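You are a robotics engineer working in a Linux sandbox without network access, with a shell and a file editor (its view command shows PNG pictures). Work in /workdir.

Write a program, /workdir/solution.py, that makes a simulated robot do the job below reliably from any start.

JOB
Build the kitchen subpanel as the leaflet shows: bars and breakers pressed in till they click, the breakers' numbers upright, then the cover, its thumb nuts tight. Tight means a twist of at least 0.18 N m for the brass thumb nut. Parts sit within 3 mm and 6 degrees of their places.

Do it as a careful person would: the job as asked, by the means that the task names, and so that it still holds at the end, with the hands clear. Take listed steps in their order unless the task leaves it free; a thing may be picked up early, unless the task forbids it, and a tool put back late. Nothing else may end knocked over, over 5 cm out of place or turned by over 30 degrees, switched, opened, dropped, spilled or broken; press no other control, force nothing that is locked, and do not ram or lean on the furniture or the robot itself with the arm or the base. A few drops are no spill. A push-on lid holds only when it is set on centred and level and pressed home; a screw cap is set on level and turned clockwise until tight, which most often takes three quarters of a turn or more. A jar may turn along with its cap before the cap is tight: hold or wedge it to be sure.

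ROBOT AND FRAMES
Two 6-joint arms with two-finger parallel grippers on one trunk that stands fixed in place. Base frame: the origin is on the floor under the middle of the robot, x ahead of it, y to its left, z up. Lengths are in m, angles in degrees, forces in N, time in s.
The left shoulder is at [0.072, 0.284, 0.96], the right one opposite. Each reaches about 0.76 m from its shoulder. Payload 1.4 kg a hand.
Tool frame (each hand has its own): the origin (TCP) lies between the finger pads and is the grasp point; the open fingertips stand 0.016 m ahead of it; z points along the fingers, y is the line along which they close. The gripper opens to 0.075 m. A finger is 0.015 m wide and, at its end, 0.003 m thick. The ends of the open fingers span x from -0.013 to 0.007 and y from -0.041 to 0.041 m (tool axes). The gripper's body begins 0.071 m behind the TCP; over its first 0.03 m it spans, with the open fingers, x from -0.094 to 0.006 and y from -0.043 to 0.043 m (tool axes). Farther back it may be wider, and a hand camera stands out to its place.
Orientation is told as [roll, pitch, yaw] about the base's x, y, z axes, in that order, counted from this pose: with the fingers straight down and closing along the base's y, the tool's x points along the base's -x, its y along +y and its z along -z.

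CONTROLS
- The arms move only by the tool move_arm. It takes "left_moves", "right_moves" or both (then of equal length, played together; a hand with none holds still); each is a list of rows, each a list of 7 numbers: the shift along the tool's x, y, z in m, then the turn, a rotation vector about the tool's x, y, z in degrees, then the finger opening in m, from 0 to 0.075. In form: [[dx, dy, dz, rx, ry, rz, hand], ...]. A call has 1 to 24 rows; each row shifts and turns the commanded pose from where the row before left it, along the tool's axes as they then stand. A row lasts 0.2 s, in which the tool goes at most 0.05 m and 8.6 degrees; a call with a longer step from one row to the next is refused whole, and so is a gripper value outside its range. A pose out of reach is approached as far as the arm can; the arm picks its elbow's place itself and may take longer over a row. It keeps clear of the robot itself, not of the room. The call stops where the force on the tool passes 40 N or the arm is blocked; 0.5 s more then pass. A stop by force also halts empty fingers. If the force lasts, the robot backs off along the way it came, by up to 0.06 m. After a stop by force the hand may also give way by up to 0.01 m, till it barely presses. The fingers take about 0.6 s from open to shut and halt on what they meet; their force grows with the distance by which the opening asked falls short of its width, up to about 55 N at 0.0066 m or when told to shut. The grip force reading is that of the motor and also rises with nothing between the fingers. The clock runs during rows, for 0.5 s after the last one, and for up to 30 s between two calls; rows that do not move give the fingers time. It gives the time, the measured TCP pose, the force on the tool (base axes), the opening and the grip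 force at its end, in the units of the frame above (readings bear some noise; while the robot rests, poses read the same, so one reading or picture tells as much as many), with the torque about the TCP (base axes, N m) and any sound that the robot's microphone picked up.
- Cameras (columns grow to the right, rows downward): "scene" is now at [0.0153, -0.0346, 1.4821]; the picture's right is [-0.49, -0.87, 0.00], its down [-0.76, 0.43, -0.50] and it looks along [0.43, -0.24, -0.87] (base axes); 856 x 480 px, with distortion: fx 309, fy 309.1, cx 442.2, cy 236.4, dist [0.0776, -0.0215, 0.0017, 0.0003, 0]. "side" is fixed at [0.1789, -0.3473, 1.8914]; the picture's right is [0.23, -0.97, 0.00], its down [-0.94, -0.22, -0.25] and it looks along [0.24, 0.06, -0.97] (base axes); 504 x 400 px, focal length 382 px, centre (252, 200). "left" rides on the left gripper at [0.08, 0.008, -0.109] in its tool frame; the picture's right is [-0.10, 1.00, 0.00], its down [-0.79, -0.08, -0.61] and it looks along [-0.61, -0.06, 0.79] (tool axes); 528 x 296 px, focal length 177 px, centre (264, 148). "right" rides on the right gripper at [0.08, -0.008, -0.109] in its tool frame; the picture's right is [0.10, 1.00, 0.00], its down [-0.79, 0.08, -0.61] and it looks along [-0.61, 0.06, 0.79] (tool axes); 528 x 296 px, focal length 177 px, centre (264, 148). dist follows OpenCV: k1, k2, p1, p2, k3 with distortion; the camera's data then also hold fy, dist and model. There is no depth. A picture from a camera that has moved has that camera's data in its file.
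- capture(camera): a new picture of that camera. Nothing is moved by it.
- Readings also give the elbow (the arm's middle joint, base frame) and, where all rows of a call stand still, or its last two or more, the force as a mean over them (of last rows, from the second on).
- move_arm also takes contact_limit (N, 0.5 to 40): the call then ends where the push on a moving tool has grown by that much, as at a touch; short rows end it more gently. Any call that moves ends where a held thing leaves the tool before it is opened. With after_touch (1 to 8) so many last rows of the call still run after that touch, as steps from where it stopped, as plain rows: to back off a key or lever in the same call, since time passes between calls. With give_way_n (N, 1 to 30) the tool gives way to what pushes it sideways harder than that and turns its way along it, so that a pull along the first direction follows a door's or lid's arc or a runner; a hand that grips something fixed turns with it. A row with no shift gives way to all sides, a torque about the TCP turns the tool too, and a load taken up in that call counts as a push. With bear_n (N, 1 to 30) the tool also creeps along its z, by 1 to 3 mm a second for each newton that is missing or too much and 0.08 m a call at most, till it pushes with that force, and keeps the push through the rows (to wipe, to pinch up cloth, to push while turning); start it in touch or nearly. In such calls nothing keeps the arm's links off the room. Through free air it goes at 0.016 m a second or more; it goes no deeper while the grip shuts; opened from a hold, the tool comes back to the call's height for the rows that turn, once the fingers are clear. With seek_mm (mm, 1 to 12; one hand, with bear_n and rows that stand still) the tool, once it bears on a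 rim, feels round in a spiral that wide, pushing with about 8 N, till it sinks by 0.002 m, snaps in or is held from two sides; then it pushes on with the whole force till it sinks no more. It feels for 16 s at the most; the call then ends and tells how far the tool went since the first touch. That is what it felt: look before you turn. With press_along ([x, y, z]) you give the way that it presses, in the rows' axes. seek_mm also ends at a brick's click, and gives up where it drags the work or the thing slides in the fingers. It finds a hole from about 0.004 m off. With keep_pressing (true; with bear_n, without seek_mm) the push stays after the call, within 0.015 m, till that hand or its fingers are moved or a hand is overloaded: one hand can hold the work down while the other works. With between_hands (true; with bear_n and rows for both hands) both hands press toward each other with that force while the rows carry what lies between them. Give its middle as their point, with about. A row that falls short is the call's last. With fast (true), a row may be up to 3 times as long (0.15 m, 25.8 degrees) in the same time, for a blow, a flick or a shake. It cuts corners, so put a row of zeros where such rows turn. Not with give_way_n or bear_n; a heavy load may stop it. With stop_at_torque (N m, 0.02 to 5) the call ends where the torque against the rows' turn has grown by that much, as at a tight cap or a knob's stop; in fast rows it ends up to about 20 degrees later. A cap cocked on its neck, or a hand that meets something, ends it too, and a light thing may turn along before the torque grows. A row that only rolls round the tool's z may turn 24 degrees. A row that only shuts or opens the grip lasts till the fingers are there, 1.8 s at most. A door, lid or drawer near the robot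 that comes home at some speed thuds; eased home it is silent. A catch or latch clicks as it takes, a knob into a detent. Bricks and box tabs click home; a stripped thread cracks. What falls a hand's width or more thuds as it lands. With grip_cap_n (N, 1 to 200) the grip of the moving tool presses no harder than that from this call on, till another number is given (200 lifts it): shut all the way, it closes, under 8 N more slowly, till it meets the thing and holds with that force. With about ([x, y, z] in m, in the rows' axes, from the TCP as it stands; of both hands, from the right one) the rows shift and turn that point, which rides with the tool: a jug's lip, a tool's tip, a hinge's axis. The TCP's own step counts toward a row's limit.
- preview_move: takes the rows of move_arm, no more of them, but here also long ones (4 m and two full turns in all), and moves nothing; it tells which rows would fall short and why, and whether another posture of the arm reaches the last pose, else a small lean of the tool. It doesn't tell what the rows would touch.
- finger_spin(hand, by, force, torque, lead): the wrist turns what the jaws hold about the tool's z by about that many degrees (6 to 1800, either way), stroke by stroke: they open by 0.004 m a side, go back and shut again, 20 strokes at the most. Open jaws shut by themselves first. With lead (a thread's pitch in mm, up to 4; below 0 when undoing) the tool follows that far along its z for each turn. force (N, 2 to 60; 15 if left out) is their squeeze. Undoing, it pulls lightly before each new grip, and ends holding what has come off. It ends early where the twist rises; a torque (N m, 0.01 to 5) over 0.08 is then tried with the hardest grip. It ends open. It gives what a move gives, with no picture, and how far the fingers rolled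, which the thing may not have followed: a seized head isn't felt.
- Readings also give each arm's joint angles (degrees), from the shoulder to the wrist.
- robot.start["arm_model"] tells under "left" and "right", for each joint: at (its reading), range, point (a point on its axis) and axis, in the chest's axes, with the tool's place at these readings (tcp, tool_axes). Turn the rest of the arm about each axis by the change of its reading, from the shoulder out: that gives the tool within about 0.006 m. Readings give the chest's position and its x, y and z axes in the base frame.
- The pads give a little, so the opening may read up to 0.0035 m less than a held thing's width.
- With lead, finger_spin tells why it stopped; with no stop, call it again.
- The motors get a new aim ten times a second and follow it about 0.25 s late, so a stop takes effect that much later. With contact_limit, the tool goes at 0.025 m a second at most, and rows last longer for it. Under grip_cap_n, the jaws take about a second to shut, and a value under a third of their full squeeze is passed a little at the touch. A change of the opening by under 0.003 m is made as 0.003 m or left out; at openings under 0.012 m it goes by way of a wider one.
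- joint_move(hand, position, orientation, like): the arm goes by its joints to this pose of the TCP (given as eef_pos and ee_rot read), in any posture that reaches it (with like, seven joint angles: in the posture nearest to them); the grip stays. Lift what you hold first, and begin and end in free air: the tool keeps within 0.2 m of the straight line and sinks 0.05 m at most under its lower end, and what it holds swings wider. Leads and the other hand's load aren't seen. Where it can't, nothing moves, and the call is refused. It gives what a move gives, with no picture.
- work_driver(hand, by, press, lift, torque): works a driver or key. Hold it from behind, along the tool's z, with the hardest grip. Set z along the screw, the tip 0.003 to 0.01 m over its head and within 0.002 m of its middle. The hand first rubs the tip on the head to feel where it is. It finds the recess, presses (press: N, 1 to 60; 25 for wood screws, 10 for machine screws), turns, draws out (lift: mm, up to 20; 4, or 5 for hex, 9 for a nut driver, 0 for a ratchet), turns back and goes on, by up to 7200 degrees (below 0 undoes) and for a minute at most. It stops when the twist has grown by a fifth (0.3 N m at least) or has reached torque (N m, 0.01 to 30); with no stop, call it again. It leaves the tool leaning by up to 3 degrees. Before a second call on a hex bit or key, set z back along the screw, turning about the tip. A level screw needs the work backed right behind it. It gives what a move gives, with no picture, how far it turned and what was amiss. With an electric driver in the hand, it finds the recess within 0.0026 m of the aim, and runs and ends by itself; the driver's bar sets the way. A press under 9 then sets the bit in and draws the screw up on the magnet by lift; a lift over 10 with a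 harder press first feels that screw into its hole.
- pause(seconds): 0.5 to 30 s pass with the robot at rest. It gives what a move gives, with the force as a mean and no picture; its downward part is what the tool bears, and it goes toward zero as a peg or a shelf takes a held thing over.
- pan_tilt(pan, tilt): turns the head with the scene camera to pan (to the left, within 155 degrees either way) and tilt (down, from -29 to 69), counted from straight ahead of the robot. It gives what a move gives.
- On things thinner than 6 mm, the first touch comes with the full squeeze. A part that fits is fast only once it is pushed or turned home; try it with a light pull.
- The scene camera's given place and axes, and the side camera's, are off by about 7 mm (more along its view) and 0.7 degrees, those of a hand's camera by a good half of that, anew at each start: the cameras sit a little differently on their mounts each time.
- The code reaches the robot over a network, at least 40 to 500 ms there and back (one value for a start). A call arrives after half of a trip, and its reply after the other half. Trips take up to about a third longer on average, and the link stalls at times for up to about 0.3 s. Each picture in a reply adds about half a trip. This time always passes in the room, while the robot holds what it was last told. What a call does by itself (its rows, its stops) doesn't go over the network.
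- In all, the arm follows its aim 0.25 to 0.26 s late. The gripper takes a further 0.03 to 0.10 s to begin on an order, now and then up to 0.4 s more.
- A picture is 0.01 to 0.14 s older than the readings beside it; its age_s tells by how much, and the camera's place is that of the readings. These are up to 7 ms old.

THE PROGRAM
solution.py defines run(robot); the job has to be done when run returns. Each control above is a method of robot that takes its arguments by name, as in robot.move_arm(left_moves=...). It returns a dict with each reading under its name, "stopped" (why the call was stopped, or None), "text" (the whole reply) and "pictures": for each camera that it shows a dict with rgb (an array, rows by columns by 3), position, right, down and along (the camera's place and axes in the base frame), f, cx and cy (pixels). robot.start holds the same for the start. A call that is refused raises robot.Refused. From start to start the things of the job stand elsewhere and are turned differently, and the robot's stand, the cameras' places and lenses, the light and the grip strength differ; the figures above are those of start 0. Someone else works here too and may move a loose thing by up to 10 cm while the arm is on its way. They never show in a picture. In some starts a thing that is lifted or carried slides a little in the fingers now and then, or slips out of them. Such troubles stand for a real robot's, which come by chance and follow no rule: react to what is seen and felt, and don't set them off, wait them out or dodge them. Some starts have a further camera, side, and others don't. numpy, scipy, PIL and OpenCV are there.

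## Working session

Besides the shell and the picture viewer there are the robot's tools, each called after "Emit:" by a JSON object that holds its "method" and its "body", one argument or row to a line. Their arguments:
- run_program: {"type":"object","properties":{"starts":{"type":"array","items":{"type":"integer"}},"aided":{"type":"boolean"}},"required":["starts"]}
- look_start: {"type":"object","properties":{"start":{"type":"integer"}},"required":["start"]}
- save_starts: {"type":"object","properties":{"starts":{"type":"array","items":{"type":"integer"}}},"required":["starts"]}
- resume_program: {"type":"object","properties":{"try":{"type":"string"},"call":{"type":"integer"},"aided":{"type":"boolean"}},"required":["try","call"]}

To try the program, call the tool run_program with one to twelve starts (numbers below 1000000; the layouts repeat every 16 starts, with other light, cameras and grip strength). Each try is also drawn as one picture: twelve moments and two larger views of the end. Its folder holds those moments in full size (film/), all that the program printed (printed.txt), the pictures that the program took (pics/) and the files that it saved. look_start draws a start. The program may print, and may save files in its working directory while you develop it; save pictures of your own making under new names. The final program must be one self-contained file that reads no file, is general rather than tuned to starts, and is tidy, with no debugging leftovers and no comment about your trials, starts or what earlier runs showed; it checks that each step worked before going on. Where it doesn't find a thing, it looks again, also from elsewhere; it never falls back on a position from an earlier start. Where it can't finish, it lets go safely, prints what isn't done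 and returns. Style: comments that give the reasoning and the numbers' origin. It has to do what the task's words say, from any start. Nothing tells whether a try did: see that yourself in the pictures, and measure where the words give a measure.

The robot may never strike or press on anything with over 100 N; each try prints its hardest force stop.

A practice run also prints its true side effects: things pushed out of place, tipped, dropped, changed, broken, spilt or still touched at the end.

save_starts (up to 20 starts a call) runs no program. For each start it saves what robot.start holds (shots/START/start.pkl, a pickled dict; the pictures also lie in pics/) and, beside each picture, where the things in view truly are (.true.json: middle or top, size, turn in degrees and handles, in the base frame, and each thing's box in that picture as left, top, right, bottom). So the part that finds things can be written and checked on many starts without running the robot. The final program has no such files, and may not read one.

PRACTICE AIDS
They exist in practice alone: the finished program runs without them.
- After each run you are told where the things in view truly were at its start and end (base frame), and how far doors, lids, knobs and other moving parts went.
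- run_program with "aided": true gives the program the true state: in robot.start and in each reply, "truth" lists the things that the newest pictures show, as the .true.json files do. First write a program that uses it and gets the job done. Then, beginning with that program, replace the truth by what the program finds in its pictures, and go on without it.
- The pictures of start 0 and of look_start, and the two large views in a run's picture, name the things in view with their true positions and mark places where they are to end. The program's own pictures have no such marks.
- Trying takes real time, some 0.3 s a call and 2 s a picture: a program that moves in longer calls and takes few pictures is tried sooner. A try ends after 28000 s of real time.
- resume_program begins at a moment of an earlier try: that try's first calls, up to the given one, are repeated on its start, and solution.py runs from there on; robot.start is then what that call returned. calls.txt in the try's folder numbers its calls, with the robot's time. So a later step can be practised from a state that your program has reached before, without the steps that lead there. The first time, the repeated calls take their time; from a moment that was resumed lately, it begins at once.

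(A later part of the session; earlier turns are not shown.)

```bash
cd /workdir; cat src/work.py
```

```text
from plan import *


def widest(cell, thing, tools, width, most=0.02):
    """The widest opening, up to most beyond the thing's width, at which the gripper keeps clear at these poses."""
    openings = np.minimum(width + np.arange(most, 0.005, -0.002), 0.075)
    gaps = np.array([hand_gap(np.array(tools), opening, cell.solids(thing)[1:]).min() for opening in openings])
    return openings[np.argmax(np.minimum(gaps, 0.004) + 0.3 * openings - 10 * np.maximum(0.001 - gaps, 0))]


def approach(cell, thing, T, width, opening):
    """The pose just clear of a thing from which the gripper has the most room on its way to the grasp T."""
    ways = np.array([mix * np.array([0, 0, 1]) - (1 - mix) * T[:3, 2] for mix in (1, 0.67, 0.33, 0)])
    ways = pose(ways[:, None] / np.linalg.norm(ways, axis=1)[:, None, None] * np.arange(0.004, 0.041, 0.004)[:, None]) @ T
    way = max(ways, key=lambda tools: np.minimum(hand_gap(tools, opening, cell.solids()[1:]), 0.008).sum())
    clear = hand_gap(way, max(width - 0.008, 0), [(thing.kind.blocks, thing.T)]) > 0.006
    return way[max(clear.argmax(), 2) if clear.any() else -1]


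def look_closely(cell, arm, thing):
    """Brings the map of a thing and its neighbours, and the tool's place among them, up to date.

    If the thing isn't there, it is looked for elsewhere, and the answer is False."""
    cam = arm.picture()
    snap(cell, ("close", cell.things.index(thing)))  #dev
    located = cell.locate(arm, cam)
    claim(cell, cam, thing)
    if weigh_poses(cell, arm, cam, thing, [thing.T])[1][0] < 400:
        # It is hidden from here: the hand looks from above, and comes back.
        joints = arm.joints()
        note("hidden")  #dev
        look_again(cell, arm, thing, thing.middle)
        cell.travel(arm, joints)
        cell.locate(arm, arm.picture())
        return thing.T is not None
    if not (examine(cell, arm, cam, thing) or examine(cell, arm, cam, thing, 0.13) or thing.resting and examine_askew(cell, arm, cam, thing)):
        cell.phantoms.append((thing.name, thing.middle))
        look_again(cell, arm, thing, thing.middle)
        return False
    if thing.resting:
        # That the thing rests on the bench tells the camera's height and tilt, also where the box is out of sight.
        shapes, things = cell.scene(cam, arm)
        k = things.index(thing)
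        fit = Fit(cam, shapes, [k, 0] if located else [k], [k], diagonal(loose(0.002, 0.3), planar(thing.T, 0.003, rad(2))), BENCH, False)
        thing.T = fit.things[k][1]
        arm.believe(cam.T)
        note("close", "located" if located else "", cell.last_locate[0], "%.2f" % cell.last_locate[1], fmt(cell.last_locate[2][:3]), fmt(fit.x[:3] * 1e3))  #dev
    for other in cell.things:
        if other is not thing and other.T is not None and not other.home and np.linalg.norm(other.middle - thing.middle) < 0.13:
            old = other.T
            fit = cell.refit(arm, cam, other, 0.003, 3)
            if fit.share.max() < 0.45:
                other.T = old
                # A neighbour in good view that doesn't match may lie another way, and so be in the fingers' way.
                if fit.count > 100 and other.name != "cover":
                    examine(cell, arm, cam, other, 0.03)
    return True


def moved(A, B):
    """Whether two poses differ by more than a plan's slack."""
    return np.linalg.norm((A - B)[:3, 3]) > 0.015 or np.linalg.norm((A - B)[:3, :3]) > 0.3


def take(cell, arm, thing, g):
    """Picks a thing up with its grasp number g. Returns False if a look shows that the plan no longer holds."""
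    G, width, planned = thing.kind.tools[g], thing.kind.widths[g], thing.T
    arm.grip(widest(cell, thing, [planned @ G], width))
    cell.travel(arm, arm.solve(lookout(planned @ G))[0])
    if not look_closely(cell, arm, thing):
        thing.blame(g, 1.0)
        return False
    thing.T = min(thing.T @ thing.kind.turns, key=lambda T: np.linalg.norm(T - planned))
    T = thing.T @ G
    opening = widest(cell, thing, [T], width)
    if moved(T, planned @ G) or not np.isfinite(strain(*arm.solve(T), 0.5)) or hand_gap(T[None], opening, cell.solids(thing)[1:])[0] < 0:
        note("replan", fmt(six(inv(planned) @ thing.T)), strain(*arm.solve(T), 0.5))  #dev
        thing.blame(g, 0.2)
        return False
    arm.grip(opening)
    hover = approach(cell, thing, T, width, opening)
    arm.line(hover, speed=0.06)
    arm.settle(hover, 0.0018, PAD, tries=3)
    arm.line(T, speed=0.04)
    if arm.settle(T, 0.0018, PAD, 0.8) < 0.005:
        arm.grip(0)
    note("gripped", fmt(six(inv(T) @ arm.tool())), "w %.1f of %.1f, open %.0f" % (arm.width * 1e3, width * 1e3, opening * 1e3), fmt((hover - T)[:3, 3] * 1e3, 0))  #dev
    # The pads give by up to 3.5 mm.
    if not -0.005 < arm.width - width < 0.002:
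        arm.grip(opening)
        arm.line(hover, lookout(T))
        thing.lead = 0.0
        raise Setback("the fingers missed")
    # The pads have turned and pushed the thing's faces into line with their own.
    off = inv(T) @ arm.tool()
    cell.held, cell.origin, arm.load = thing, thing.T if thing.resting else None, arm.width
    cell.grasp = cell.anchor = G @ pose(off[:3, 3] * (1, 0, 1), rot(1, logm(off[:3, :3])[1]))
    cell.down, cell.slid = -T[2, :3], False
    arm.line(up(arm.tool(), 0.03))
    return True


def drag(cell, thing, after, start, end):
    """Draws a thing over the bench with the shut fingertips on its top, from start to end, towards the pose after."""
    planned = thing.T
    cost, arm, tools, tip = drag_hand(cell, np.linspace(start, end, 3), cell.solids(thing))
    note("drag", thing.name, "%.1f" % cost, arm.hand, fmt(start[:2] * 1e3, 0), fmt((end - start)[:2] * 1e3, 0))  #dev
    arm.grip(0)
    cell.travel(arm, arm.solve(lookout(tools[0]))[0])
    if not look_closely(cell, arm, thing):
        return
    thing.T = min(thing.T @ thing.kind.turns, key=lambda T: np.linalg.norm(T - planned))
    if moved(thing.T, planned):
        return
    shift = pose(apply(thing.T @ inv(planned), start) - start)
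    tools, thing.pulled = shift @ tools, thing.pulled + 1
    # Pads grip a little better than the bench does, so a push of a few times its weight takes the thing along.
    force = {"ground bar": 7, "green breaker": 5}.get(thing.name, 3) + min(thing.pulled, 4)
    way = (end - start) / np.linalg.norm(end - start)
    arm.settle(arm.over(tools[0], 0.008, tip), 0.002, tip, turn=0.01)
    arm.push((0, 0, -force), tip, arm.lower(tools[0], tip))
    arm.line(*tools[1:], speed=0.04, touch=True, bend=arm.bend(force * (0.5 * way - (0, 0, 1)), tip))
    thing.T = shift @ after
    arm.relax()
    arm.line(up(arm.tool(), 0.02), lookout(arm.tool()))
    cam = arm.picture()
    cell.locate(arm, cam)
    if not examine(cell, arm, cam, thing, 0.05):
        look_again(cell, arm, thing, (start + end) / 2)


def watch(cell, arm, T):
    """Looks at the held thing and the box. Returns the thing's shift and turn from pose T, and whether it showed."""
    cam = arm.picture()
    snap(cell, "watch")  #dev
    share = refit_held(cell, arm, cam)
    cell.locate(arm, cam)
    miss = offset(T, arm.tool() @ inv(cell.grasp))
    note("watch", mmd(miss), "held %.2f" % share, fmt(six(inv(cell.anchor) @ cell.grasp)), "slid" * cell.slid, cell.last_locate[0], "%.2f" % cell.last_locate[1], truly(cell, cell.held, arm.tool() @ inv(cell.grasp)))  #dev
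    cell.scene(cam, arm); show(cell, cam, [cell.held.T], cell.held)  #dev
    return miss, share > 0.1


def align(cell, arm, T, height, within, turn=0.03, tries=5):
    """Brings the held thing to where it will sink by this height to pose T, by pictures of it and of the box."""
    for k in range(tries + 1):
        hover = arm.over(T @ cell.grasp, height, cell.foot)
        if k and arm.settle(hover, within, cell.foot, turn=turn, tries=0) < within:
            return
        if k < tries:
            arm.settle(hover, 0.7 * within, cell.foot, turn=turn)
            if not watch(cell, arm, hover @ inv(cell.grasp))[1]:
                raise Setback("the camera doesn't see what the hand holds")


def carry(cell, arm, poses, fees, entry, height):
    """Takes the held thing to about this height over that of the poses which suits the grasp best, and returns the pose."""
    there, solids = None, cell.solids()
    for _ in range(4):
        tools = poses @ cell.grasp
        cost = fees + strain(*arm.solve(tools), 0.5)
        if entry is not None:
            cost += strain(*arm.solve(entry @ tools), 0.3) / 2 + squint(tools, solids)
        some = np.isfinite(cost)
        if some.any():
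            cost[some] += tightness([arm], tools[some], np.full(some.sum(), arm.width), solids, SWING * (entry is None))[0]
        if not np.isfinite(cost.min()):
            break
        if there is not None and cost[there] < cost.min() + 1.5:
            return poses[there]
        there = cost.argmin()
        note("carry to", there, "%.1f" % cost[there])  #dev
        goal = arm.solve(up(tools[there], height) if entry is None else arm.over(tools[there], height, cell.foot))[0]
        cell.travel(arm, goal, detour(cell, arm, goal))
        watch(cell, arm, poses[there])
    raise Setback("the grasp doesn't suit the place")


def touch_down(cell, arm, T, force):
    """Lowers the held thing to pose T and lets it bear with a force. Returns its shift and turn from T."""
    joints = arm.lower(T @ cell.grasp, cell.foot)
    pre = offset(T, arm.tool() @ inv(cell.grasp))  #dev
    arm.push((0, 0, -force), cell.foot, joints)
    mid = offset(T, arm.tool() @ inv(cell.grasp))  #dev
    arm.relax()
    note("down", mmd(pre), mmd(mid), mmd(offset(T, arm.tool() @ inv(cell.grasp))))  #dev
    return offset(T, arm.tool() @ inv(cell.grasp))


def let_go(cell, arm, T):
    """Opens the fingers on the held thing, which comes to rest at T, and draws the hand away."""
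    thing, tool, width = cell.held, arm.tool(), arm.width + 0.001
    opening = widest(cell, thing, [tool], width, 0.014)
    cell.held, thing.T = None, T
    arm.grip(opening)
    arm.line(approach(cell, thing, tool, width, opening), lookout(tool), speed=0.06)


def put_down(cell, arm, T):
    """Sets the held thing on the bench: at pose T, or elsewhere if there is none or the way it is held doesn't allow that."""
    thing = cell.held
    stops, tolls = stops_for(cell, thing)
    # Held so that it can't be set on any face, it is let go with its lowest corner, or the fingers', just over the bench.
    tools = pose(stops[::7, None, :3, 3], rot(2, rad([-60, 0, 60])) @ rot(1, rad(-30)) @ DOWN).reshape(-1, 4, 4)
    balls = cell.balls(arm)
    tools[:, 2, 3] += BENCH + 0.002 - (apply(tools, balls[:, :3])[..., 2] - balls[:, 3]).min(1)
    if T is not None:
        stops, tolls = np.concatenate([[T], stops]), np.r_[0, 4 + tolls + np.linalg.norm(stops - T, axis=(1, 2))]
    stops, tolls = np.concatenate([stops, tools @ inv(cell.grasp)]), np.r_[tolls, np.full(len(tools), 30)]
    for _ in range(3):
        T = carry(cell, arm, stops, tolls, None, 0.03)
        arm.settle(arm.over(T @ cell.grasp, 0.012, cell.foot), 0.003, cell.foot, turn=0.06)
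        miss = touch_down(cell, arm, T, 2.0)
        if miss[2] < 0.012:
            break
        # Something is in the way there.
        tolls = tolls + 20 * (np.linalg.norm((stops - T)[:, :3, 3], axis=1) < 0.06)
    let_go(cell, arm, pose(miss[:3] * (1, 1, 0)) @ T)
    if not thing.resting:
        look_again(cell, arm, thing, thing.middle)


def sweep(cell, arm, rake, thing, shove):
    """Pushes a thing that the fingers can't reach with the part that they hold, and puts that back."""
    for height in (0.05, 0.025):
        options = rakings(cell, thing, rake, shove, cell.grasp[None], [arm])
        if not options:
            raise Setback("the grasp doesn't suit the stroke")
        way = options[0][3]
        note("rake", "over" if height > .03 else "down", "%.1f" % options[0][0], fmt(apply(inv(cell.box), thing.middle)[:2] * 1e3, 0), fmt((way[-1] - way[0])[:2, 3] * 1e3, 0))  #dev
        cell.travel(arm, arm.solve(up(way[0] @ cell.grasp, height))[0])
        watch(cell, arm, way[0])
    tools, tip = way @ cell.grasp, apply(inv(cell.grasp), rake.kind.outline[(rake.kind.outline @ way[0, 2, :3]).argmin()])
    arm.settle(arm.over(tools[0], 0.018, tip), 0.002, tip, turn=0.02)
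    arm.lower(tools[0], tip)
    note("rake down", mmd(offset(tools[0], arm.tool(), tip)))  #dev
    # It slides on the bench under a light push, and stops where the arm gives by more than pushing a part takes.
    for T in tools[1:]:
        arm.line(T, speed=0.05, touch=True, bend=arm.bend((0, 0, -1), tip))
        note("raked", mmd(offset(T, arm.tool(), tip)))  #dev
        if np.linalg.norm(offset(T, arm.tool(), tip)[:3]) > 0.016:
            break
    shift = (apply(arm.tool(), tip) - apply(tools[0], tip)) * (1, 1, 0)
    thing.T, centre = pose(shift) @ thing.T, thing.middle + 0.7 * shift
    arm.relax()
    arm.line(up(arm.tool(), 0.03))
    watch(cell, arm, way[-1])
    try:
        put_down(cell, arm, cell.origin)
    finally:
        thing.T, thing.strayed = None, True
    look_again(cell, arm, thing, centre)


def fingertips(cell, thing, S):
    """The arm, opening, tool pose and point between the fingertips that press hardest on a part in its seat S.

    The tips stand side by side along the box, and the hand leans about that line, so both bear and the part can't tip.
    The wrist sets the limit, so the push should slant away from the arm: from the part's near side, astride a toggle."""
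    if "bar" in thing.name:
        half, spots = 0.007, [(-0.002, y, 0.024, 0.008) for y in (0, 0.005, -0.005, 0.01, -0.01)]
    else:
        half, spots = 0.0195, [(x, 0, NOSE / 1000, 0.012) for x in (0.001, 0.004, 0.007)]
        spots += [(x, 0, NOSE / 1000, thing.kind.size[1] - 0.007) for x in (-0.005, -0.011)]
    yaws, leans, points = (v.ravel() for v in np.mgrid[-30:31:5, -70:31:2, :len(spots)])
    R, spots, openings = S[:3, :3] @ rot(2, rad(yaws)) @ rot(1, rad(leans)) @ DOWN, np.array(spots)[points, :3], np.array(spots)[points, 3]
    low = FINGERS[((R @ FINGERS[:, :3].T)[:, 2] - FINGERS[:, 3]).argmin(1)]
    tips = low[:, :3] * (1, 0, 1) - low[:, 3:4] * R[:, 2]
    tools, ways, options = pose(apply(S, spots) - (R @ tips[..., None])[..., 0], R), -spots / spots[:, 2:] @ S[:3, :3].T, []
    # A slanting push loses some of its force to the seat's walls; both tips have to stand on the part's top.
    fees = crowding(hand_gap(up(tools, 0.004), openings, cell.solids()) + 0.001) + 3 * np.linalg.norm(ways[:, :2], axis=1)
    fees[np.abs(spots[:, 0]) + (openings / 2 + 0.001) * np.abs(np.sin(rad(yaws))) > half - 0.002] = np.inf
    for arm in cell.arms:
        joints, spare = arm.solve(tools)
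        bends = np.abs(ways[:, None] @ jacobian(arm.hand, joints, tips)[:, :3] / STIFFNESS)[:, 0]
        cost = strain(joints, spare) + 500 * bends.max(1) + 100 * bends.sum(1) + 200 * bends[:, 4:].sum(1) + np.where(spare > 0.011, 0, 9)
        options += zip(cost + fees, [arm] * len(R), openings, tools, tips)
< truncated lines 278-522 >
..., twist, turning):
    """Grips a nut and turns it along the way till the twist grows by so much. Returns whether it did."""
    arm.grip(0, grip_cap_n=squeeze)
    if not 0.021 < arm.width < 0.028:
        arm.grip(0.044, grip_cap_n=200)
        thing.T, thing.turned = None, 0
        raise Setback("no nut between the fingers")
    start, tight = arm.tool(), False
    try:
        arm.follow(arm.solve(way[1:])[0], touch=True, turning=turning, stop_at_torque=twist)
    except Stopped as stop:
        tight = "torque" in str(stop)
        if not tight:
            raise
    finally:
        note("stroke", squeeze, tight, "w %.1f f %.0f" % (arm.width * 1e3, arm.reply[arm.hand + "_gripper_force"]), "tz %.2f" % arm.reply[arm.hand + "_torque"][2], fmt(six(inv(way[-1]) @ arm.tool())), arm.reply.get("heard"))  #dev
        k = np.linalg.norm(way - arm.tool(), axis=(1, 2)).argmin()
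        thing.turned += 5 * k
        arm.grip(0.044, grip_cap_n=200)
    arm.follow(arm.solve(way[k::-1])[0])
    return tight


def tighten(cell, thing, S):
    """Runs a nut down its stud and tightens it. Returns whether it is tight on the cover."""
    arm, way = best_stroke(cell, thing, S)
    if arm is None:
        return False
    arm.grip(0.044)
    thing.T = S
    before = nut_height(cell, arm, thing, way)
    arm.line(up(way[0], 0.025), up(way[0], THREAD * max(1 - thing.turned / 360 / TURNS, 0)), speed=0.06)
    most, firm, done = thing.turned + 360 * (TURNS + 3), False, False
    while not done and thing.turned < most:
        here = up(way, THREAD * max(1 - thing.turned / 360 / TURNS, 0))
        # Squeezed with 25 N the pads slip at about 0.35 N m, which spares the thread when the nut comes home at speed.
        # Then the full grip and a slow turn have to meet 0.3 N m at once: well over the 0.18 asked for.
        tight = stroke(arm, thing, here[:6], 200, 0.3, 8) if firm else stroke(arm, thing, here, 25, 0.2, 37)
        done, firm = firm and tight, tight
    note("turned", thing.turned, done)  #dev
    arm.line(up(arm.tool(), 0.025))
    # A nut that binds early stands high. The height seen is off by up to 3 mm, but by the same before and after.
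    after = nut_height(cell, arm, thing, way)
    return done and (thing.turned > 180 * TURNS or after < 0.0025 or before - after > 0.003)


def fit_nut(cell, arm, thing, S):
    """The nut takes its stud from 2.5 mm off, but along the line of sight a picture of it is out by up to 6 mm.

    So it is first set on the stud's tip with its hole well aside, and then at one spot after another till it sinks lower."""
    end = carry(cell, arm, *goals_for(cell, thing.name, S), 0.03)
    depth, sight = (STUD_TIP - RIM - 2) / 1000 - THREAD, (end @ cell.grasp @ arm.mount - end)[:3, 3]
    along, steep = sight * (1, 1, 0) / np.linalg.norm(sight[:2]), sight[2] ** 2 / (sight @ sight)
    tip, error = -np.inf, 0.0
    for spot in ((0, 5), (0, 0), (2, 0), (-2, 0), (1, -2), (1, 2), (4.5, 0), (-4, 0), (0, 0)):
        aim = pose(np.array(spot) / 1000 @ (along, np.cross(along, (0, 0, 1))) + (0, 0, error)) @ end
        align(cell, arm, up(aim, depth), 0.008, 0.001, 0.01, 3)
        felt = touch_down(cell, arm, aim, 1.0)[2] - depth
        # Two touches are compared by the joints alone, since each picture shifts the heights a little.
        height = apply(forward(arm.hand, arm.read), PAD)[2]
        note("felt", spot, "%.1f %.1f" % (felt * 1e3, (height - tip) * 1e3), "elev %.0f" % np.degrees(np.arcsin(steep ** .5)))  #dev
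        if height > tip:
            tip, error = height, np.clip(error + felt, -0.004, 0.003) * steep
        # One that is lower may also have slipped down beside the stud, 11 mm off or more.
        elif height < tip - 0.0045 and np.linalg.norm(watch(cell, arm, end)[0][:2]) < 0.007:
            return let_go(cell, arm, end)
        arm.line(up(arm.tool(), 0.008 + tip - height), speed=0.04)
    raise Setback("the nut doesn't find its stud")


# For each sort of part: how it is brought onto its seat, and how it is made fast there.
METHODS = dict(bar=(fit_bar, press), breaker=(fit_breaker, press), cover=(fit_cover, check_cover), nut=(fit_nut, tighten))


def transfer(cell, thing, steps, finish):
    """Carries out a plan as long as it holds. In its last step the held thing goes to the function finish, if there is one."""
    note("plan", thing.name, desc(thing, steps))  #dev
    thing.T = steps[0][2]
    for left, (arm, g, start, goal) in enumerate(steps, 1 - len(steps)):
        try:
            if thing.T is None or moved(thing.T, start) or not take(cell, arm, thing, g):
                return
            # Each use makes a grasp a little dearer, so that plans can't go round in a circle.
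            thing.blame(g, 0.1)
            if left or finish is None:
                put_down(cell, arm, goal)
            else:
                finish(cell, arm, thing)
        except Setback:
            thing.blame(g, 1.5)
            raise


def by_pull(cell, thing, without=(), most=np.inf):
    """The move that drags a breaker to where it is easier to take, if that costs less than most.

    The metal parts cling to the bench more than to a fingertip."""
    pull = thing.resting and "breaker" in thing.name and plan_pull(cell, thing, without, most - thing.pulled)
    return functools.partial(drag, cell, thing, *pull) if pull else None


def clear_for(cell, thing, other, spared):
    """The move that takes another part away from a thing, if there is one."""
    stops = stops_for(cell, other, avoid=[(thing.middle, 0.2), (other.middle, 0.1)])
    return next_move(cell, [other], (*stops, None), spared=(*spared, thing)) if len(spared) < 2 and other not in spared else None


def by_rake(cell, thing, spared):
    """The move that pushes a thing nearer with another part, or makes way for that; if there is one."""
    if not thing.resting or thing.name == "cover" or not (raking := plan_raking(cell, thing)):
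        return None
    shove, rake, steps = raking
    note("raking", thing.name, fmt(shove[2] * 1e3, 0), fmt(shove[0][:2], 2), [t.name for t in shove[3]])  #dev
    if shove[3]:
        return next(filter(None, (clear_for(cell, thing, other, spared) for other in shove[3])), None)
    return functools.partial(transfer, cell, rake, steps, functools.partial(sweep, thing=thing, shove=shove))


def next_move(cell, things, goals, finish=None, spared=()):
    """The move that best helps one of the things towards the goal poses, as a function to call; None if there is none."""
    cost, steps, thing = min(((*plan(cell, t, *goals), t) for t in things), key=lambda option: option[0])
    if steps:
        hardship = effort(cell, thing, thing.T, cell.solids(thing))
        note("next", thing.name, "%.1f %.1f" % (cost, hardship))  #dev
        move = hardship > 4 and by_pull(cell, thing, most=hardship) or hardship > 7 and by_rake(cell, thing, spared)
        return move or functools.partial(transfer, cell, thing, steps, finish)
    if move := next(filter(None, (by_rake(cell, t, spared) for t in things if behind(cell, t))), None):
        return move
    # Rather than pull a thing awkwardly, room is made for it.
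    for most in (5, np.inf):
        if move := next(filter(None, (by_pull(cell, t, most=most) for t in things)), None):
            return move
        # That neighbour goes whose absence, with that of the nearer ones, frees it.
        for t in things if len(spared) < 2 else ():
            others = [o for o in cell.things if o.T is not None and not o.home and o is not t and o not in spared and o.name != "cover"]
            others = sorted(others, key=lambda o: np.linalg.norm(o.middle - t.middle))[:5]
            for k, other in enumerate(others):
                if most == 5 and plan(cell, t, *goals, without=others[:k + 1])[1] or by_pull(cell, t, others[:k + 1], most):
                    if move := clear_for(cell, t, other, spared):
                        return move
    return next(filter(None, (by_rake(cell, t, spared) for t in things if not behind(cell, t))), None)


def choose(cell, name, S):
    """The next move for a part of this name and its seat S, or None."""
    loose = [t for t in cell.things if t.T is not None and not t.home]
    # What lies behind the box is fetched out first: that takes the room in the empty box, or a bar as a rake.
    bench, _, *fixed = cell.solids(*loose)
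    built = [block("steel", 100, 150, (0, STUD_TIP + 5))], cell.box
    for t in loose:
        if t.name != name and behind(cell, t) and effort(cell, t, t.T, [bench, built, *fixed]) > 4:
            if move := next_move(cell, [t], (*stops_for(cell, t), None)):
                return move
    things = [t for t in loose if t.name == name]
    # One that is in the box already would be in another's way.
    things = [t for t in things if not t.resting] or things
    return next_move(cell, things, goals_for(cell, name, S), functools.partial(METHODS[name.split()[-1]][0], S=S)) if things else None


def recover(cell):
    """Frees the hand after a setback: what it has lost is looked for, and what it holds is put back."""
    arm, thing, cell.arm.load = cell.arm, cell.held, 0.0
    arm.relax()
    where = arm.tool()
    arm.line(up(where, 0.04), speed=0.06)
    if thing and arm.width < 0.005:
        cell.held = None
        look_again(cell, arm, thing, where[:3, 3])
    elif thing:
        arm.load = arm.width
        put_down(cell, arm, cell.origin)


def on_seat(thing, S, slack=1.0):
    """Whether a thing stands on the seat S, or up its stud, give or take what a picture from afar leaves open.

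    A bar or breaker may be off along its length, with one end on the rim: from there it can be drawn in."""
    miss = min((offset(S, T) for T in thing.T @ thing.kind.turns), key=lambda miss: np.linalg.norm(miss[3:]))
    allowed, long = np.array([0.005, 0.005, 0.009, 0.15, 0.15, 0.2]), thing.kind.size[:2].argmax()
    if thing.name.endswith(("bar", "breaker")):
        allowed[[long, 4 - long]] = 0.028, 0.28
    return np.linalg.norm(miss / allowed) < slack


def open_seats(cell):
    """The leaflet's parts that are not fitted, each with its seat."""
    return [(name, cell.box @ S) for name, S in LEAFLET if not any(t.home and np.allclose(t.T, cell.box @ S) for t in cell.things)]


def mend(cell, near):
    """A latch has let go since the work at this place began: presses the likeliest part again."""
    # The part that has just clicked is less likely than its neighbours, and so is one that has been pressed in vain.
    thing = min(cell.clicked, key=lambda t: (np.linalg.norm(t.T[:3, 3] - near) or 0.045) + 0.08 * t.pressed)
    S, thing.pressed = thing.T, thing.pressed + 1
    note("MEND", thing.name, fmt(S[:2, 3] * 1e3, 0))  #dev
    try:
        press(cell, thing, S)
    finally:
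        # One that has jumped off its seat is fitted anew; one that merely doesn't show is taken to be there still.
        thing.home = thing.T is None or on_seat(thing, S)
        thing.T = S if thing.home else thing.T


def search_anew(cell, name):
    """Forgets what is known of the loose parts of this name, and looks for them. One that doesn't show keeps its last place."""
    things = [t for t in cell.things if t.name == name and not t.home]
    known, cell.phantoms = [t.T for t in things], []
    for t in things:
        t.T, t.mishaps, t.strayed = None, 0.0, True
    survey(cell)
    for t, T in zip(things, known):
        if t.T is None and T is not None and all(o.T is None or np.linalg.norm((o.T - T)[:3, 3]) > 0.02 for o in things):
            t.T = T


def install(cell, name, S):
    """Brings a part of this name to its seat S and makes it fast, deciding anew after every move. Returns whether that worked."""
    troubled, done, vain, searches = False, False, 0, 0
    for _ in range(50):
        try:
            if troubled:
                recover(cell)
            troubled = False
            save(cell, name)  #dev
            if done and cell.robot.latched >= len(cell.clicked):
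                return True
            if done:
                mend(cell, S[:3, 3])
                continue
            things = [t for t in cell.things if t.name == name and not t.home and t.T is not None]
            thing = next((t for t in things if on_seat(t, S, 2.5)), None)
            # A part that is askew, or has been pressed thrice in vain, is set in afresh if it can be. A nut is never pulled at.
            fresh = not thing or "nut" not in name and (vain > 2 or not on_seat(thing, S))
            if move := fresh and choose(cell, name, S):
                vain = 0
                move()
            elif thing:
                vain += 1
                done = METHODS[name.split()[-1]][1](cell, thing, S)
                if done:
                    thing.T, thing.home = S, True
                    continue
                note("NOT FAST", name)  #dev
                if thing.T is None:
                    look_again(cell, cell.arm, thing, S[:3, 3])
            elif (searches := searches + 1) < 5:
                note("NO MOVE", name, len(things))  #dev
                search_anew(cell, name)
            if searches == 5 or vain > 9:
                break
        except (Setback, cell.robot.Refused, np.linalg.LinAlgError) as setback:
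            note("SETBACK", name, setback)  #dev
            troubled = True
        except (TypeError, ValueError, IndexError, AttributeError, KeyError, NameError, StopIteration):  #dev
            note("CRASH", name, crashed(), loud=True); troubled = True  #dev
    return False


def begin(cell):
    """Finds the box, calibrates both arms on it and finds the parts. Returns whether there is a box."""
    cell.things = [Thing(name) for name in TELLTALE for part, _ in LEAFLET if part == name]
    cams = [find_box(cell)]
    if cell.box is not None:
        for arm in cell.arms:
            cams += cell.calibrate(arm)
        survey(cell, cams)
    return cell.box is not None


def stand_down(cell):
    """Puts down what a hand may still hold, and takes both hands away."""
    for step in (recover, recover, *[functools.partial(Cell.park, arm=arm) for arm in cell.arms * 2]):
        if cell.held or step is not recover:
            with contextlib.suppress(Setback, cell.robot.Refused):
                step(cell)


def run(robot):
    cv2.setNumThreads(1)
    cell = Cell(robot)
    try:
        # A few rounds to spare, for parts that come loose again.
        for _ in range(len(LEAFLET) + 4 if begin(cell) else 0):
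            if not open_seats(cell) or not install(cell, *open_seats(cell)[0]):
                break
    except (Setback, robot.Refused) as setback:
        print("Stopped:", setback)
    stand_down(cell)
    left = [name for name, _ in (LEAFLET if cell.box is None else open_seats(cell))]
    left += ["a bar or breaker has come loose"] * (cell.robot.latched < len(cell.clicked))
    print("Not done: " + ", ".join(left) if left else "The subpanel is built.")
```

```bash
cd /workdir; sed -n 276,525p src/work.py
```

```text
        cost = strain(joints, spare) + 500 * bends.max(1) + 100 * bends.sum(1) + 200 * bends[:, 4:].sum(1) + np.where(spare > 0.011, 0, 9)
        options += zip(cost + fees, [arm] * len(R), openings, tools, tips)
    note("fingertip cost %.1f" % min(o[0] for o in options), fmt(spots[np.argmin([o[0] for o in options]) % len(R)] * 1e3, 0), yaws[np.argmin([o[0] for o in options]) % len(R)])  #dev
    cost, *best = min(options, key=lambda option: option[0])
    if not np.isfinite(cost):
        raise Setback("no room to press it")
    return best


def force_home(cell, arm, thing, S, tip, joints):
    """Presses harder and harder from these joint readings, till one more latch holds. Returns whether that came about.

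    The push has to aim at the middle of the part's foot. Its line is uncertain, so its aim sweeps across that."""
    latched, way = cell.robot.latched, S[:3, 3] - apply(arm.tool(), tip)
    outward, along = np.array([np.cos(joints[0]), np.sin(joints[0]), 0]), S[:3, thing.kind.size[:2].argmax()]
    across = np.cross(along, (0, 0, min(thing.kind.size.min() / 4, 0.0055)))
    sweep = np.array([(0, 0), (0, 1), (0, -1), (1, -1), (1, 1), (0, 0)]) @ (0.005 * np.sign(along @ outward) * along, across)
    for share, wide in ((0.5, 1), (0.8, 1), (1, 1), (1, 1.5)):
        # The joints' friction turns the push outward by about 4 degrees.
        ways = (way + wide * sweep) / -way[2] - 0.07 * outward
        # At 11.5 degrees of bend in a joint the arm stops as blocked, and at 40 N by force.
        most = ways * np.minimum(rad(10.3) / np.abs(arm.bend(ways, tip)).max(1, keepdims=True), 30)
        with contextlib.suppress(Stopped):
            arm.push([*share * most, 0.2 * most[0]], tip, joints, 0.07)
        slid = (apply(arm.tool(), tip) - S[:3, 3] + way)[:2]
        note("press", "%.1f" % (share * -most[0, 2]), fmt(way * 1e3, 0), fmt(slid * 1e3), fmt(share * -most[:5, 2], 0), arm.reply["stopped"], "snap" * (cell.robot.latched > latched))  #dev
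        if cell.robot.latched > latched or np.linalg.norm(slid) > 0.01:
            break
    return cell.robot.latched > latched


def press(cell, thing, S):
    """Presses a part into its seat S with the fingertips on its top. Returns whether it has clicked.

    One that turns out to stand askew is left so; one that is known to is pressed as the last resort."""
    known, thing.T = [] if on_seat(thing, S) else [thing.T], S
    arm, opening, T, tip = fingertips(cell, thing, S)
    arm.grip(opening)
    cell.travel(arm, arm.solve(arm.over(T, 0.025, tip))[0])
    cam = arm.picture()
    snap(cell, ("press", cell.things.index(thing)))  #dev
    cell.locate(arm, cam)
    claim(cell, cam, thing)
    # A bar that stands on its pocket's rim looks much like one in it, since its screws repeat every 10 mm.
    # So does a breaker that has jumped one end onto the tray's rim, since its top stays where it was.
    if "bar" in thing.name:
        starts = [S @ pose((0, y, abs(y) / 4)) for y in (0, 0.007, -0.007)]
    else:
        starts = [*lookalikes(thing, [S], cam), *[S @ pose((0.015 * s, 0, 0.0035), rot(1, -rad(8) * s)) for s in (1, -1)]]
    for shift, turn in ((0.002, 2), (0.005, 4)):
        poses, merits, borne = judge(cell, arm, cam, thing, [*starts, *known], shift, turn)
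        best = merits.argmax()
        note("seated", fmt(six(inv(S) @ poses[best])), *[fmt(v, 2) for v in cell.last_judge[::2]], borne[best], arm.hand, "lean %.0f" % np.degrees(np.arccos(-T[2, 2])), truly(cell, thing, poses[best]))  #dev
        if borne[best]:
            break
    show(cell, cam, [poses[best]], thing)  #dev
    thing.T = poses[best] if borne[best] else grope(cell, arm, cam, thing, [*known, S])
    if thing.T is None or not on_seat(thing, S, 2.5 if known else 1.3):
        return False
    # A hard landing may have been enough.
    if cell.robot.latched > len(cell.clicked):
        return True
    along, start = S[:3, thing.kind.size[:2].argmax()], pose(offset(S, thing.T, apply(inv(S) @ T, tip))[:3]) @ T
    miss = offset(S, thing.T)[:3] @ along - LOOKS_FARTHER * ("breaker" in thing.name)
    arm.settle(arm.over(start, 0.011, tip), 0.0012, tip, turn=0.01)
    joints = arm.lower(start, tip)
    arm.push((0, 0, -4), tip, joints)
    # Tips that stop high have landed on the toggle.
    before, ready = arm.tool(), offset(start, arm.tool(), tip)[2] < 0.004
    note("landed", mmd(offset(start, arm.tool(), tip)))  #dev
    if ready and abs(miss) > 0.0028:
        # A part that far off may stand on the funnel's rim, and would shoot away: it is first drawn along under a light push.
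        arm.push(-4.5 * np.sign(miss) * along - (0, 0, 6), tip, joints)
        arm.push((0, 0, -4), tip, joints)
        note("drawn %.1f" % (offset(before, arm.tool(), tip)[:3] @ along * 1e3))  #dev
        if abs(offset(before, arm.tool(), tip)[:3] @ along) > 0.002 or abs(miss) > 0.011:
            thing.T, ready = S, False
    clicked = ready and force_home(cell, arm, thing, S, tip, joints)
    arm.relax()
    arm.line(up(arm.tool(), 0.025))
    return clicked


def stand_up(cell, arm, S):
    """Lets a tilted bar drop between the barely opened fingers, and tips it onto its foot with the near one."""
    cell.held.T, cell.held = S, None
    arm.grip(0.018)
    arm.grip(0.028)
    tool = arm.tool()
    tip = apply(tool, (0, -0.014 * np.sign(tool[:3, 1] @ S[:3, 0]), 0.015))
    # The fingertip stops 2 mm short of the upright bar's face; the hand leans on a little, for the sake of its reach.
    end = pose(apply(S, (-0.009, apply(inv(S), tip)[1], 0.017)), expm(-rad(4) * S[:3, 1])) @ pose(-tip) @ tool
    arm.line(end, speed=0.025, touch=True)
    note("stood up", mmd(offset(end, arm.tool())), fmt(apply(inv(S), tip) * 1e3), "spare %.0f" % (arm.solve(up(end, 0.012))[1] * 1e3))  #dev
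    arm.line(up(end, 0.012), lookout(end), speed=0.06)


def fit_bar(cell, arm, thing, S):
    goal = carry(cell, arm, *goals_for(cell, thing.name, S), 0.025)
    # Tilted, it is drawn against the pocket's near wall, or its far edge would fall on the funnel.
    tilted = goal[2, 2] < 0.999
    bearing = (0, 0, -3.5) - 2 * tilted * S[:3, 0]
    for _ in range(3):
        align(cell, arm, goal, 0.012, 0.0015, thing.kind.size[1] / 2.4, 3)
        joints, ends = arm.lower(goal @ cell.grasp, cell.foot), []
        # The bar is worked to and fro along its length. In the pocket it then moves only by what the arm gives.
        for forces in ((0, 4), (-4,), (4,), (0,)):
            arm.push(bearing + np.outer(forces, S[:3, 1]), cell.foot, joints, 0.04)
            ends.append(apply(arm.tool(), cell.foot) @ S[:3, 1])
        arm.relax()
        note("worked", fmt((np.array(ends) - S[:3, 3] @ S[:3, 1]) * 1e3))  #dev
        # The pocket's funnel takes each end of the bar from 3.2 mm off.
        miss = watch(cell, arm, goal)[0]
        across = abs(miss[0] - 0.001 * tilted) + abs(miss[5]) * thing.kind.size[1] / 2
        if ends[2] - ends[1] < 0.0085 and abs(ends[2] - ends[0]) < 0.0035 and across < 0.0035 and np.abs(miss[1:3]).max() < 0.007:
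            return (stand_up if tilted else let_go)(cell, arm, S)
        arm.line(arm.over(goal @ cell.grasp, 0.014, cell.foot))
    raise Setback("the bar doesn't find its pocket")


def slip_between(cell, arm, S, side):
    """Two neighbours leave a breaker 0.8 mm a side. So it goes in rolled: low edge first, then sliding down one of them."""
    low, toward = apply(inv(cell.grasp), (0, side * 0.0123, 0)), side * S[:3, 1]
    for _ in range(4):
        start = rolled(S, side, 0.004, 7, 0.004)
        align(cell, arm, start, 0.017, 0.0015, 0.04, 3)
        arm.lower(start @ cell.grasp, low)
        note("edge down", fmt(six(inv(start) @ arm.tool() @ inv(cell.grasp))))  #dev
        if offset(start @ cell.grasp, arm.tool(), low)[2] < 0.0035:
            arm.line(rolled(S, side, 0.006, 7) @ cell.grasp, speed=0.01, touch=True, bend=arm.bend(2 * toward - (0, 0, 0.5), low))
            note("edge across", fmt(six(inv(rolled(S, side, 0.006, 7)) @ arm.tool() @ inv(cell.grasp))))  #dev
            arm.line(*[rolled(S, side, *step) @ cell.grasp for step in ((0.009, 2.5), (0.02, 2), (0.028, 1))], speed=0.02, touch=True,
                     bend=arm.bend(toward - (0, 0, 1), low))
            note("between", mmd(offset(rolled(S, side, 0.028, 1), arm.tool() @ inv(cell.grasp))))  #dev
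            if offset(rolled(S, side, 0.028, 1) @ cell.grasp, arm.tool(), low)[2] < 0.007:
                return
        arm.line(arm.over(start @ cell.grasp, 0.02, low), speed=0.05)
    raise Setback("the breaker doesn't get between its neighbours")


def fit_breaker(cell, arm, thing, S):
    sides = neighbours(cell, S, thing.kind.size[1])
    # Two neighbours that look farther as well take up half of that error.
    seen = S @ pose((LOOKS_FARTHER / max(len(sides), 1), 0, 0))
    carry(cell, arm, *goals_for(cell, thing.name, S), 0.06 if sides else 0.03)
    if len(sides) == 2:
        slip_between(cell, arm, seen, sides[0])
        watch(cell, arm, seen)
    elif sides:
        beside = seen @ pose((0, -0.007 * sides[0], 0.025)) @ cell.grasp
        arm.line(up(beside, 0.047))
        arm.settle(up(beside, 0.047), 0.003, cell.foot, tries=2)
        arm.line(beside, speed=0.05)
    # Over a neighbour the fingers can't go all the way down: from there the breaker slides.
    solids = cell.solids()
    height = next((h for h in np.arange(0, 0.03, 0.001) if hand_gap(up(seen, h)[None] @ cell.grasp, arm.width + 0.008, solids)[0] > 0.001), 0.03)
    # Two neighbours guide it sideways, and would be levered out if it were moved against them.
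    end, free = up(seen, height), np.array([1, 0, 1, 0, 1, 0]) if len(sides) == 2 else np.ones(6)
    for k in range(5):
        if len(sides) == 2:
            arm.slide([up(end, h) @ cell.grasp for h in (0.02,) * bool(k) + (0.014, 0.008, 0.004, 0.001, 0)], cell.foot, free)
        else:
            align(cell, arm, end, 0.008 if sides else 0.022, 0.0013, 0.02, 3)
            if height > 0.004:
                arm.lower(end @ cell.grasp, cell.foot)
            else:
                touch_down(cell, arm, end, 2.0)
        # The tray's funnel takes the breaker from 3.2 mm off, less what the picture is out by, and less if it has far to fall.
        miss = watch(cell, arm, end)[0] * free
        if abs(miss[0]) < 0.0022 - 0.06 * (height + miss[2]) + 0.0005 * k and abs(miss[1]) < 0.003 and miss[2] < 0.004 + 0.0005 * k:
            arm.relax()
            return let_go(cell, arm, S)
    raise Setback("the breaker doesn't find its place")


def fit_cover(cell, arm, thing, S):
    carry(cell, arm, *goals_for(cell, thing.name, S), 0.045)
    top, angles = up(S, (STUD_TIP - RIM) / 1000), np.arange(0, 4.1 * np.pi, np.pi / 6)
    for _ in range(4):
        align(cell, arm, top, 0.01, 0.0012, 0.12, 4)
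        note("aligned", mmd(offset(top, arm.tool() @ inv(cell.grasp))))  #dev
        for radius in (0, 0.002, 0.004):
            if radius:
                # It rests on a stud's tip: it feels round under a light push, till the hole comes by.
                spiral = np.c_[np.cos(angles), np.sin(angles), 0 * angles] * np.linspace(radius - 0.002, radius, len(angles))[:, None]
                arm.line(*pose(spiral) @ up(top, -0.003) @ cell.grasp, speed=0.012, touch=True, bend=arm.bend((0, 0, -1), cell.foot))
                note("spiral", radius, mmd(offset(top, arm.tool() @ inv(cell.grasp))))  #dev
            elif touch_down(cell, arm, up(top, -0.004), 1.0)[2] > 0.0045:
                continue
            if offset(top, arm.tool() @ inv(cell.grasp))[2] < -0.0015:
                arm.line(S @ cell.grasp, speed=0.02, touch=True, bend=arm.bend((0, 0, -1), cell.foot))
                if watch(cell, arm, S)[0][2] < 0.0045:
                    return let_go(cell, arm, S)
        arm.line(up(arm.tool(), 0.008), arm.over(top @ cell.grasp, 0.015, cell.foot), speed=0.04)
        watch(cell, arm, top)
    raise Setback("the cover doesn't find its studs")


def check_cover(cell, thing, S):
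    """Looks from both sides whether the cover lies on the box's rim."""
    thing.T, misses = S, []
    for arm, y in zip(cell.arms, (0.1, -0.1)):
        for cam in hand_view(cell, arm, (-0.03, y, 0.06), (-0.2, y, 0.2)):
            # The cover hides most of the box, so it is fitted together with the camera.
            shapes, things = cell.scene(cam, arm)
            k, tracked = things.index(thing), [n for n, t in enumerate(things) if t in (None, thing) or t.home]
            fit = Fit(cam, shapes, tracked, [k], diagonal(loose(0.003, 0.5), planar(S, 0.002, rad(1), rad(2))), BENCH)
            if fit.share[k] > 0.4:
                misses.append(np.linalg.norm(offset(S, fit.things[k][1], (-0.03, y, 0))[:3]))
            note("cover", fmt(six(inv(S) @ fit.things[k][1])), fmt(fit.share[[0, k]], 2), fmt(np.array(misses) * 1e3), truly(cell, thing, S))  #dev
            show(cell, cam, [fit.things[k][1]], thing)  #dev
    # Its holes' play makes up to 2 mm of that; on a stud's tip it would be 16 mm high.
    thing.T = S if np.mean(misses or 1) < 0.004 else None
    return thing.T is not None


def best_stroke(cell, thing, S):
    """The arm and the tool poses of the longest clockwise stroke round a stud, the hand leaning about its closing axis."""
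    grasps = thing.kind.tools[thing.kind.final & (thing.kind.tools[:, 1, 1] > 0)]
    tools = up(S, 0.002) @ pose(R=rot(2, -rad(np.arange(0, 360, 5)))) @ grasps[:, None]
    flat, solids, options = tools.reshape(-1, 4, 4), cell.solids(thing), []
    gap = np.minimum(hand_gap(flat, 0.026, solids), hand_gap(flat, 0.044, solids))
    for arm in cell.arms:
        joints, spare = arm.solve(flat)
        cost = np.where((gap > 0.003) & (spare > 0.008), strain(joints, spare, 1.5), np.inf).reshape(len(grasps), -1)
        for row, way in zip(np.tile(cost, 2), np.tile(tools, (1, 2, 1, 1))):
            for first in np.nonzero(np.isinf(row[:-1]) & np.isfinite(row[1:]))[0][:2] + 1:
                count = np.isinf(np.r_[row[first:], np.inf]).argmax()
                options.append((count - row[first:first + count].mean(), arm, way[first:first + count]))
    return max(options, key=lambda option: option[0], default=(0, None, None))[1:]


def nut_height(cell, arm, thing, way):
    """Goes to look at a nut from the start of its stroke. Returns how far it stands over the cover."""
    S = thing.T
    cell.travel(arm, arm.solve(lookout(way[0]))[0])
    cam = arm.picture()
    cell.locate(arm, cam)
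    shapes, things = cell.scene(cam, arm)
    k = things.index(thing)
    fit = Fit(cam, shapes, [k], [k], diagonal(np.zeros((6, 0)), np.diag([0.0003, 0.0003, 0.005, 0.005, 0.005, 0])), BENCH)
    note("nut height", fmt(fit.x[6:9] * 1e3), "%.2f" % fit.share[k], cell.last_locate[0], "%.2f" % cell.last_locate[1], truly(cell, thing, S))  #dev
    show(cell, cam, [fit.things[k][1]], thing)  #dev
    return fit.x[8]


def stroke(arm, thing, way, squeeze, twist, turning):
    """Grips a nut and turns it along the way till the twist grows by so much. Returns whether it did."""
    arm.grip(0, grip_cap_n=squeeze)
    if not 0.021 < arm.width < 0.028:
```

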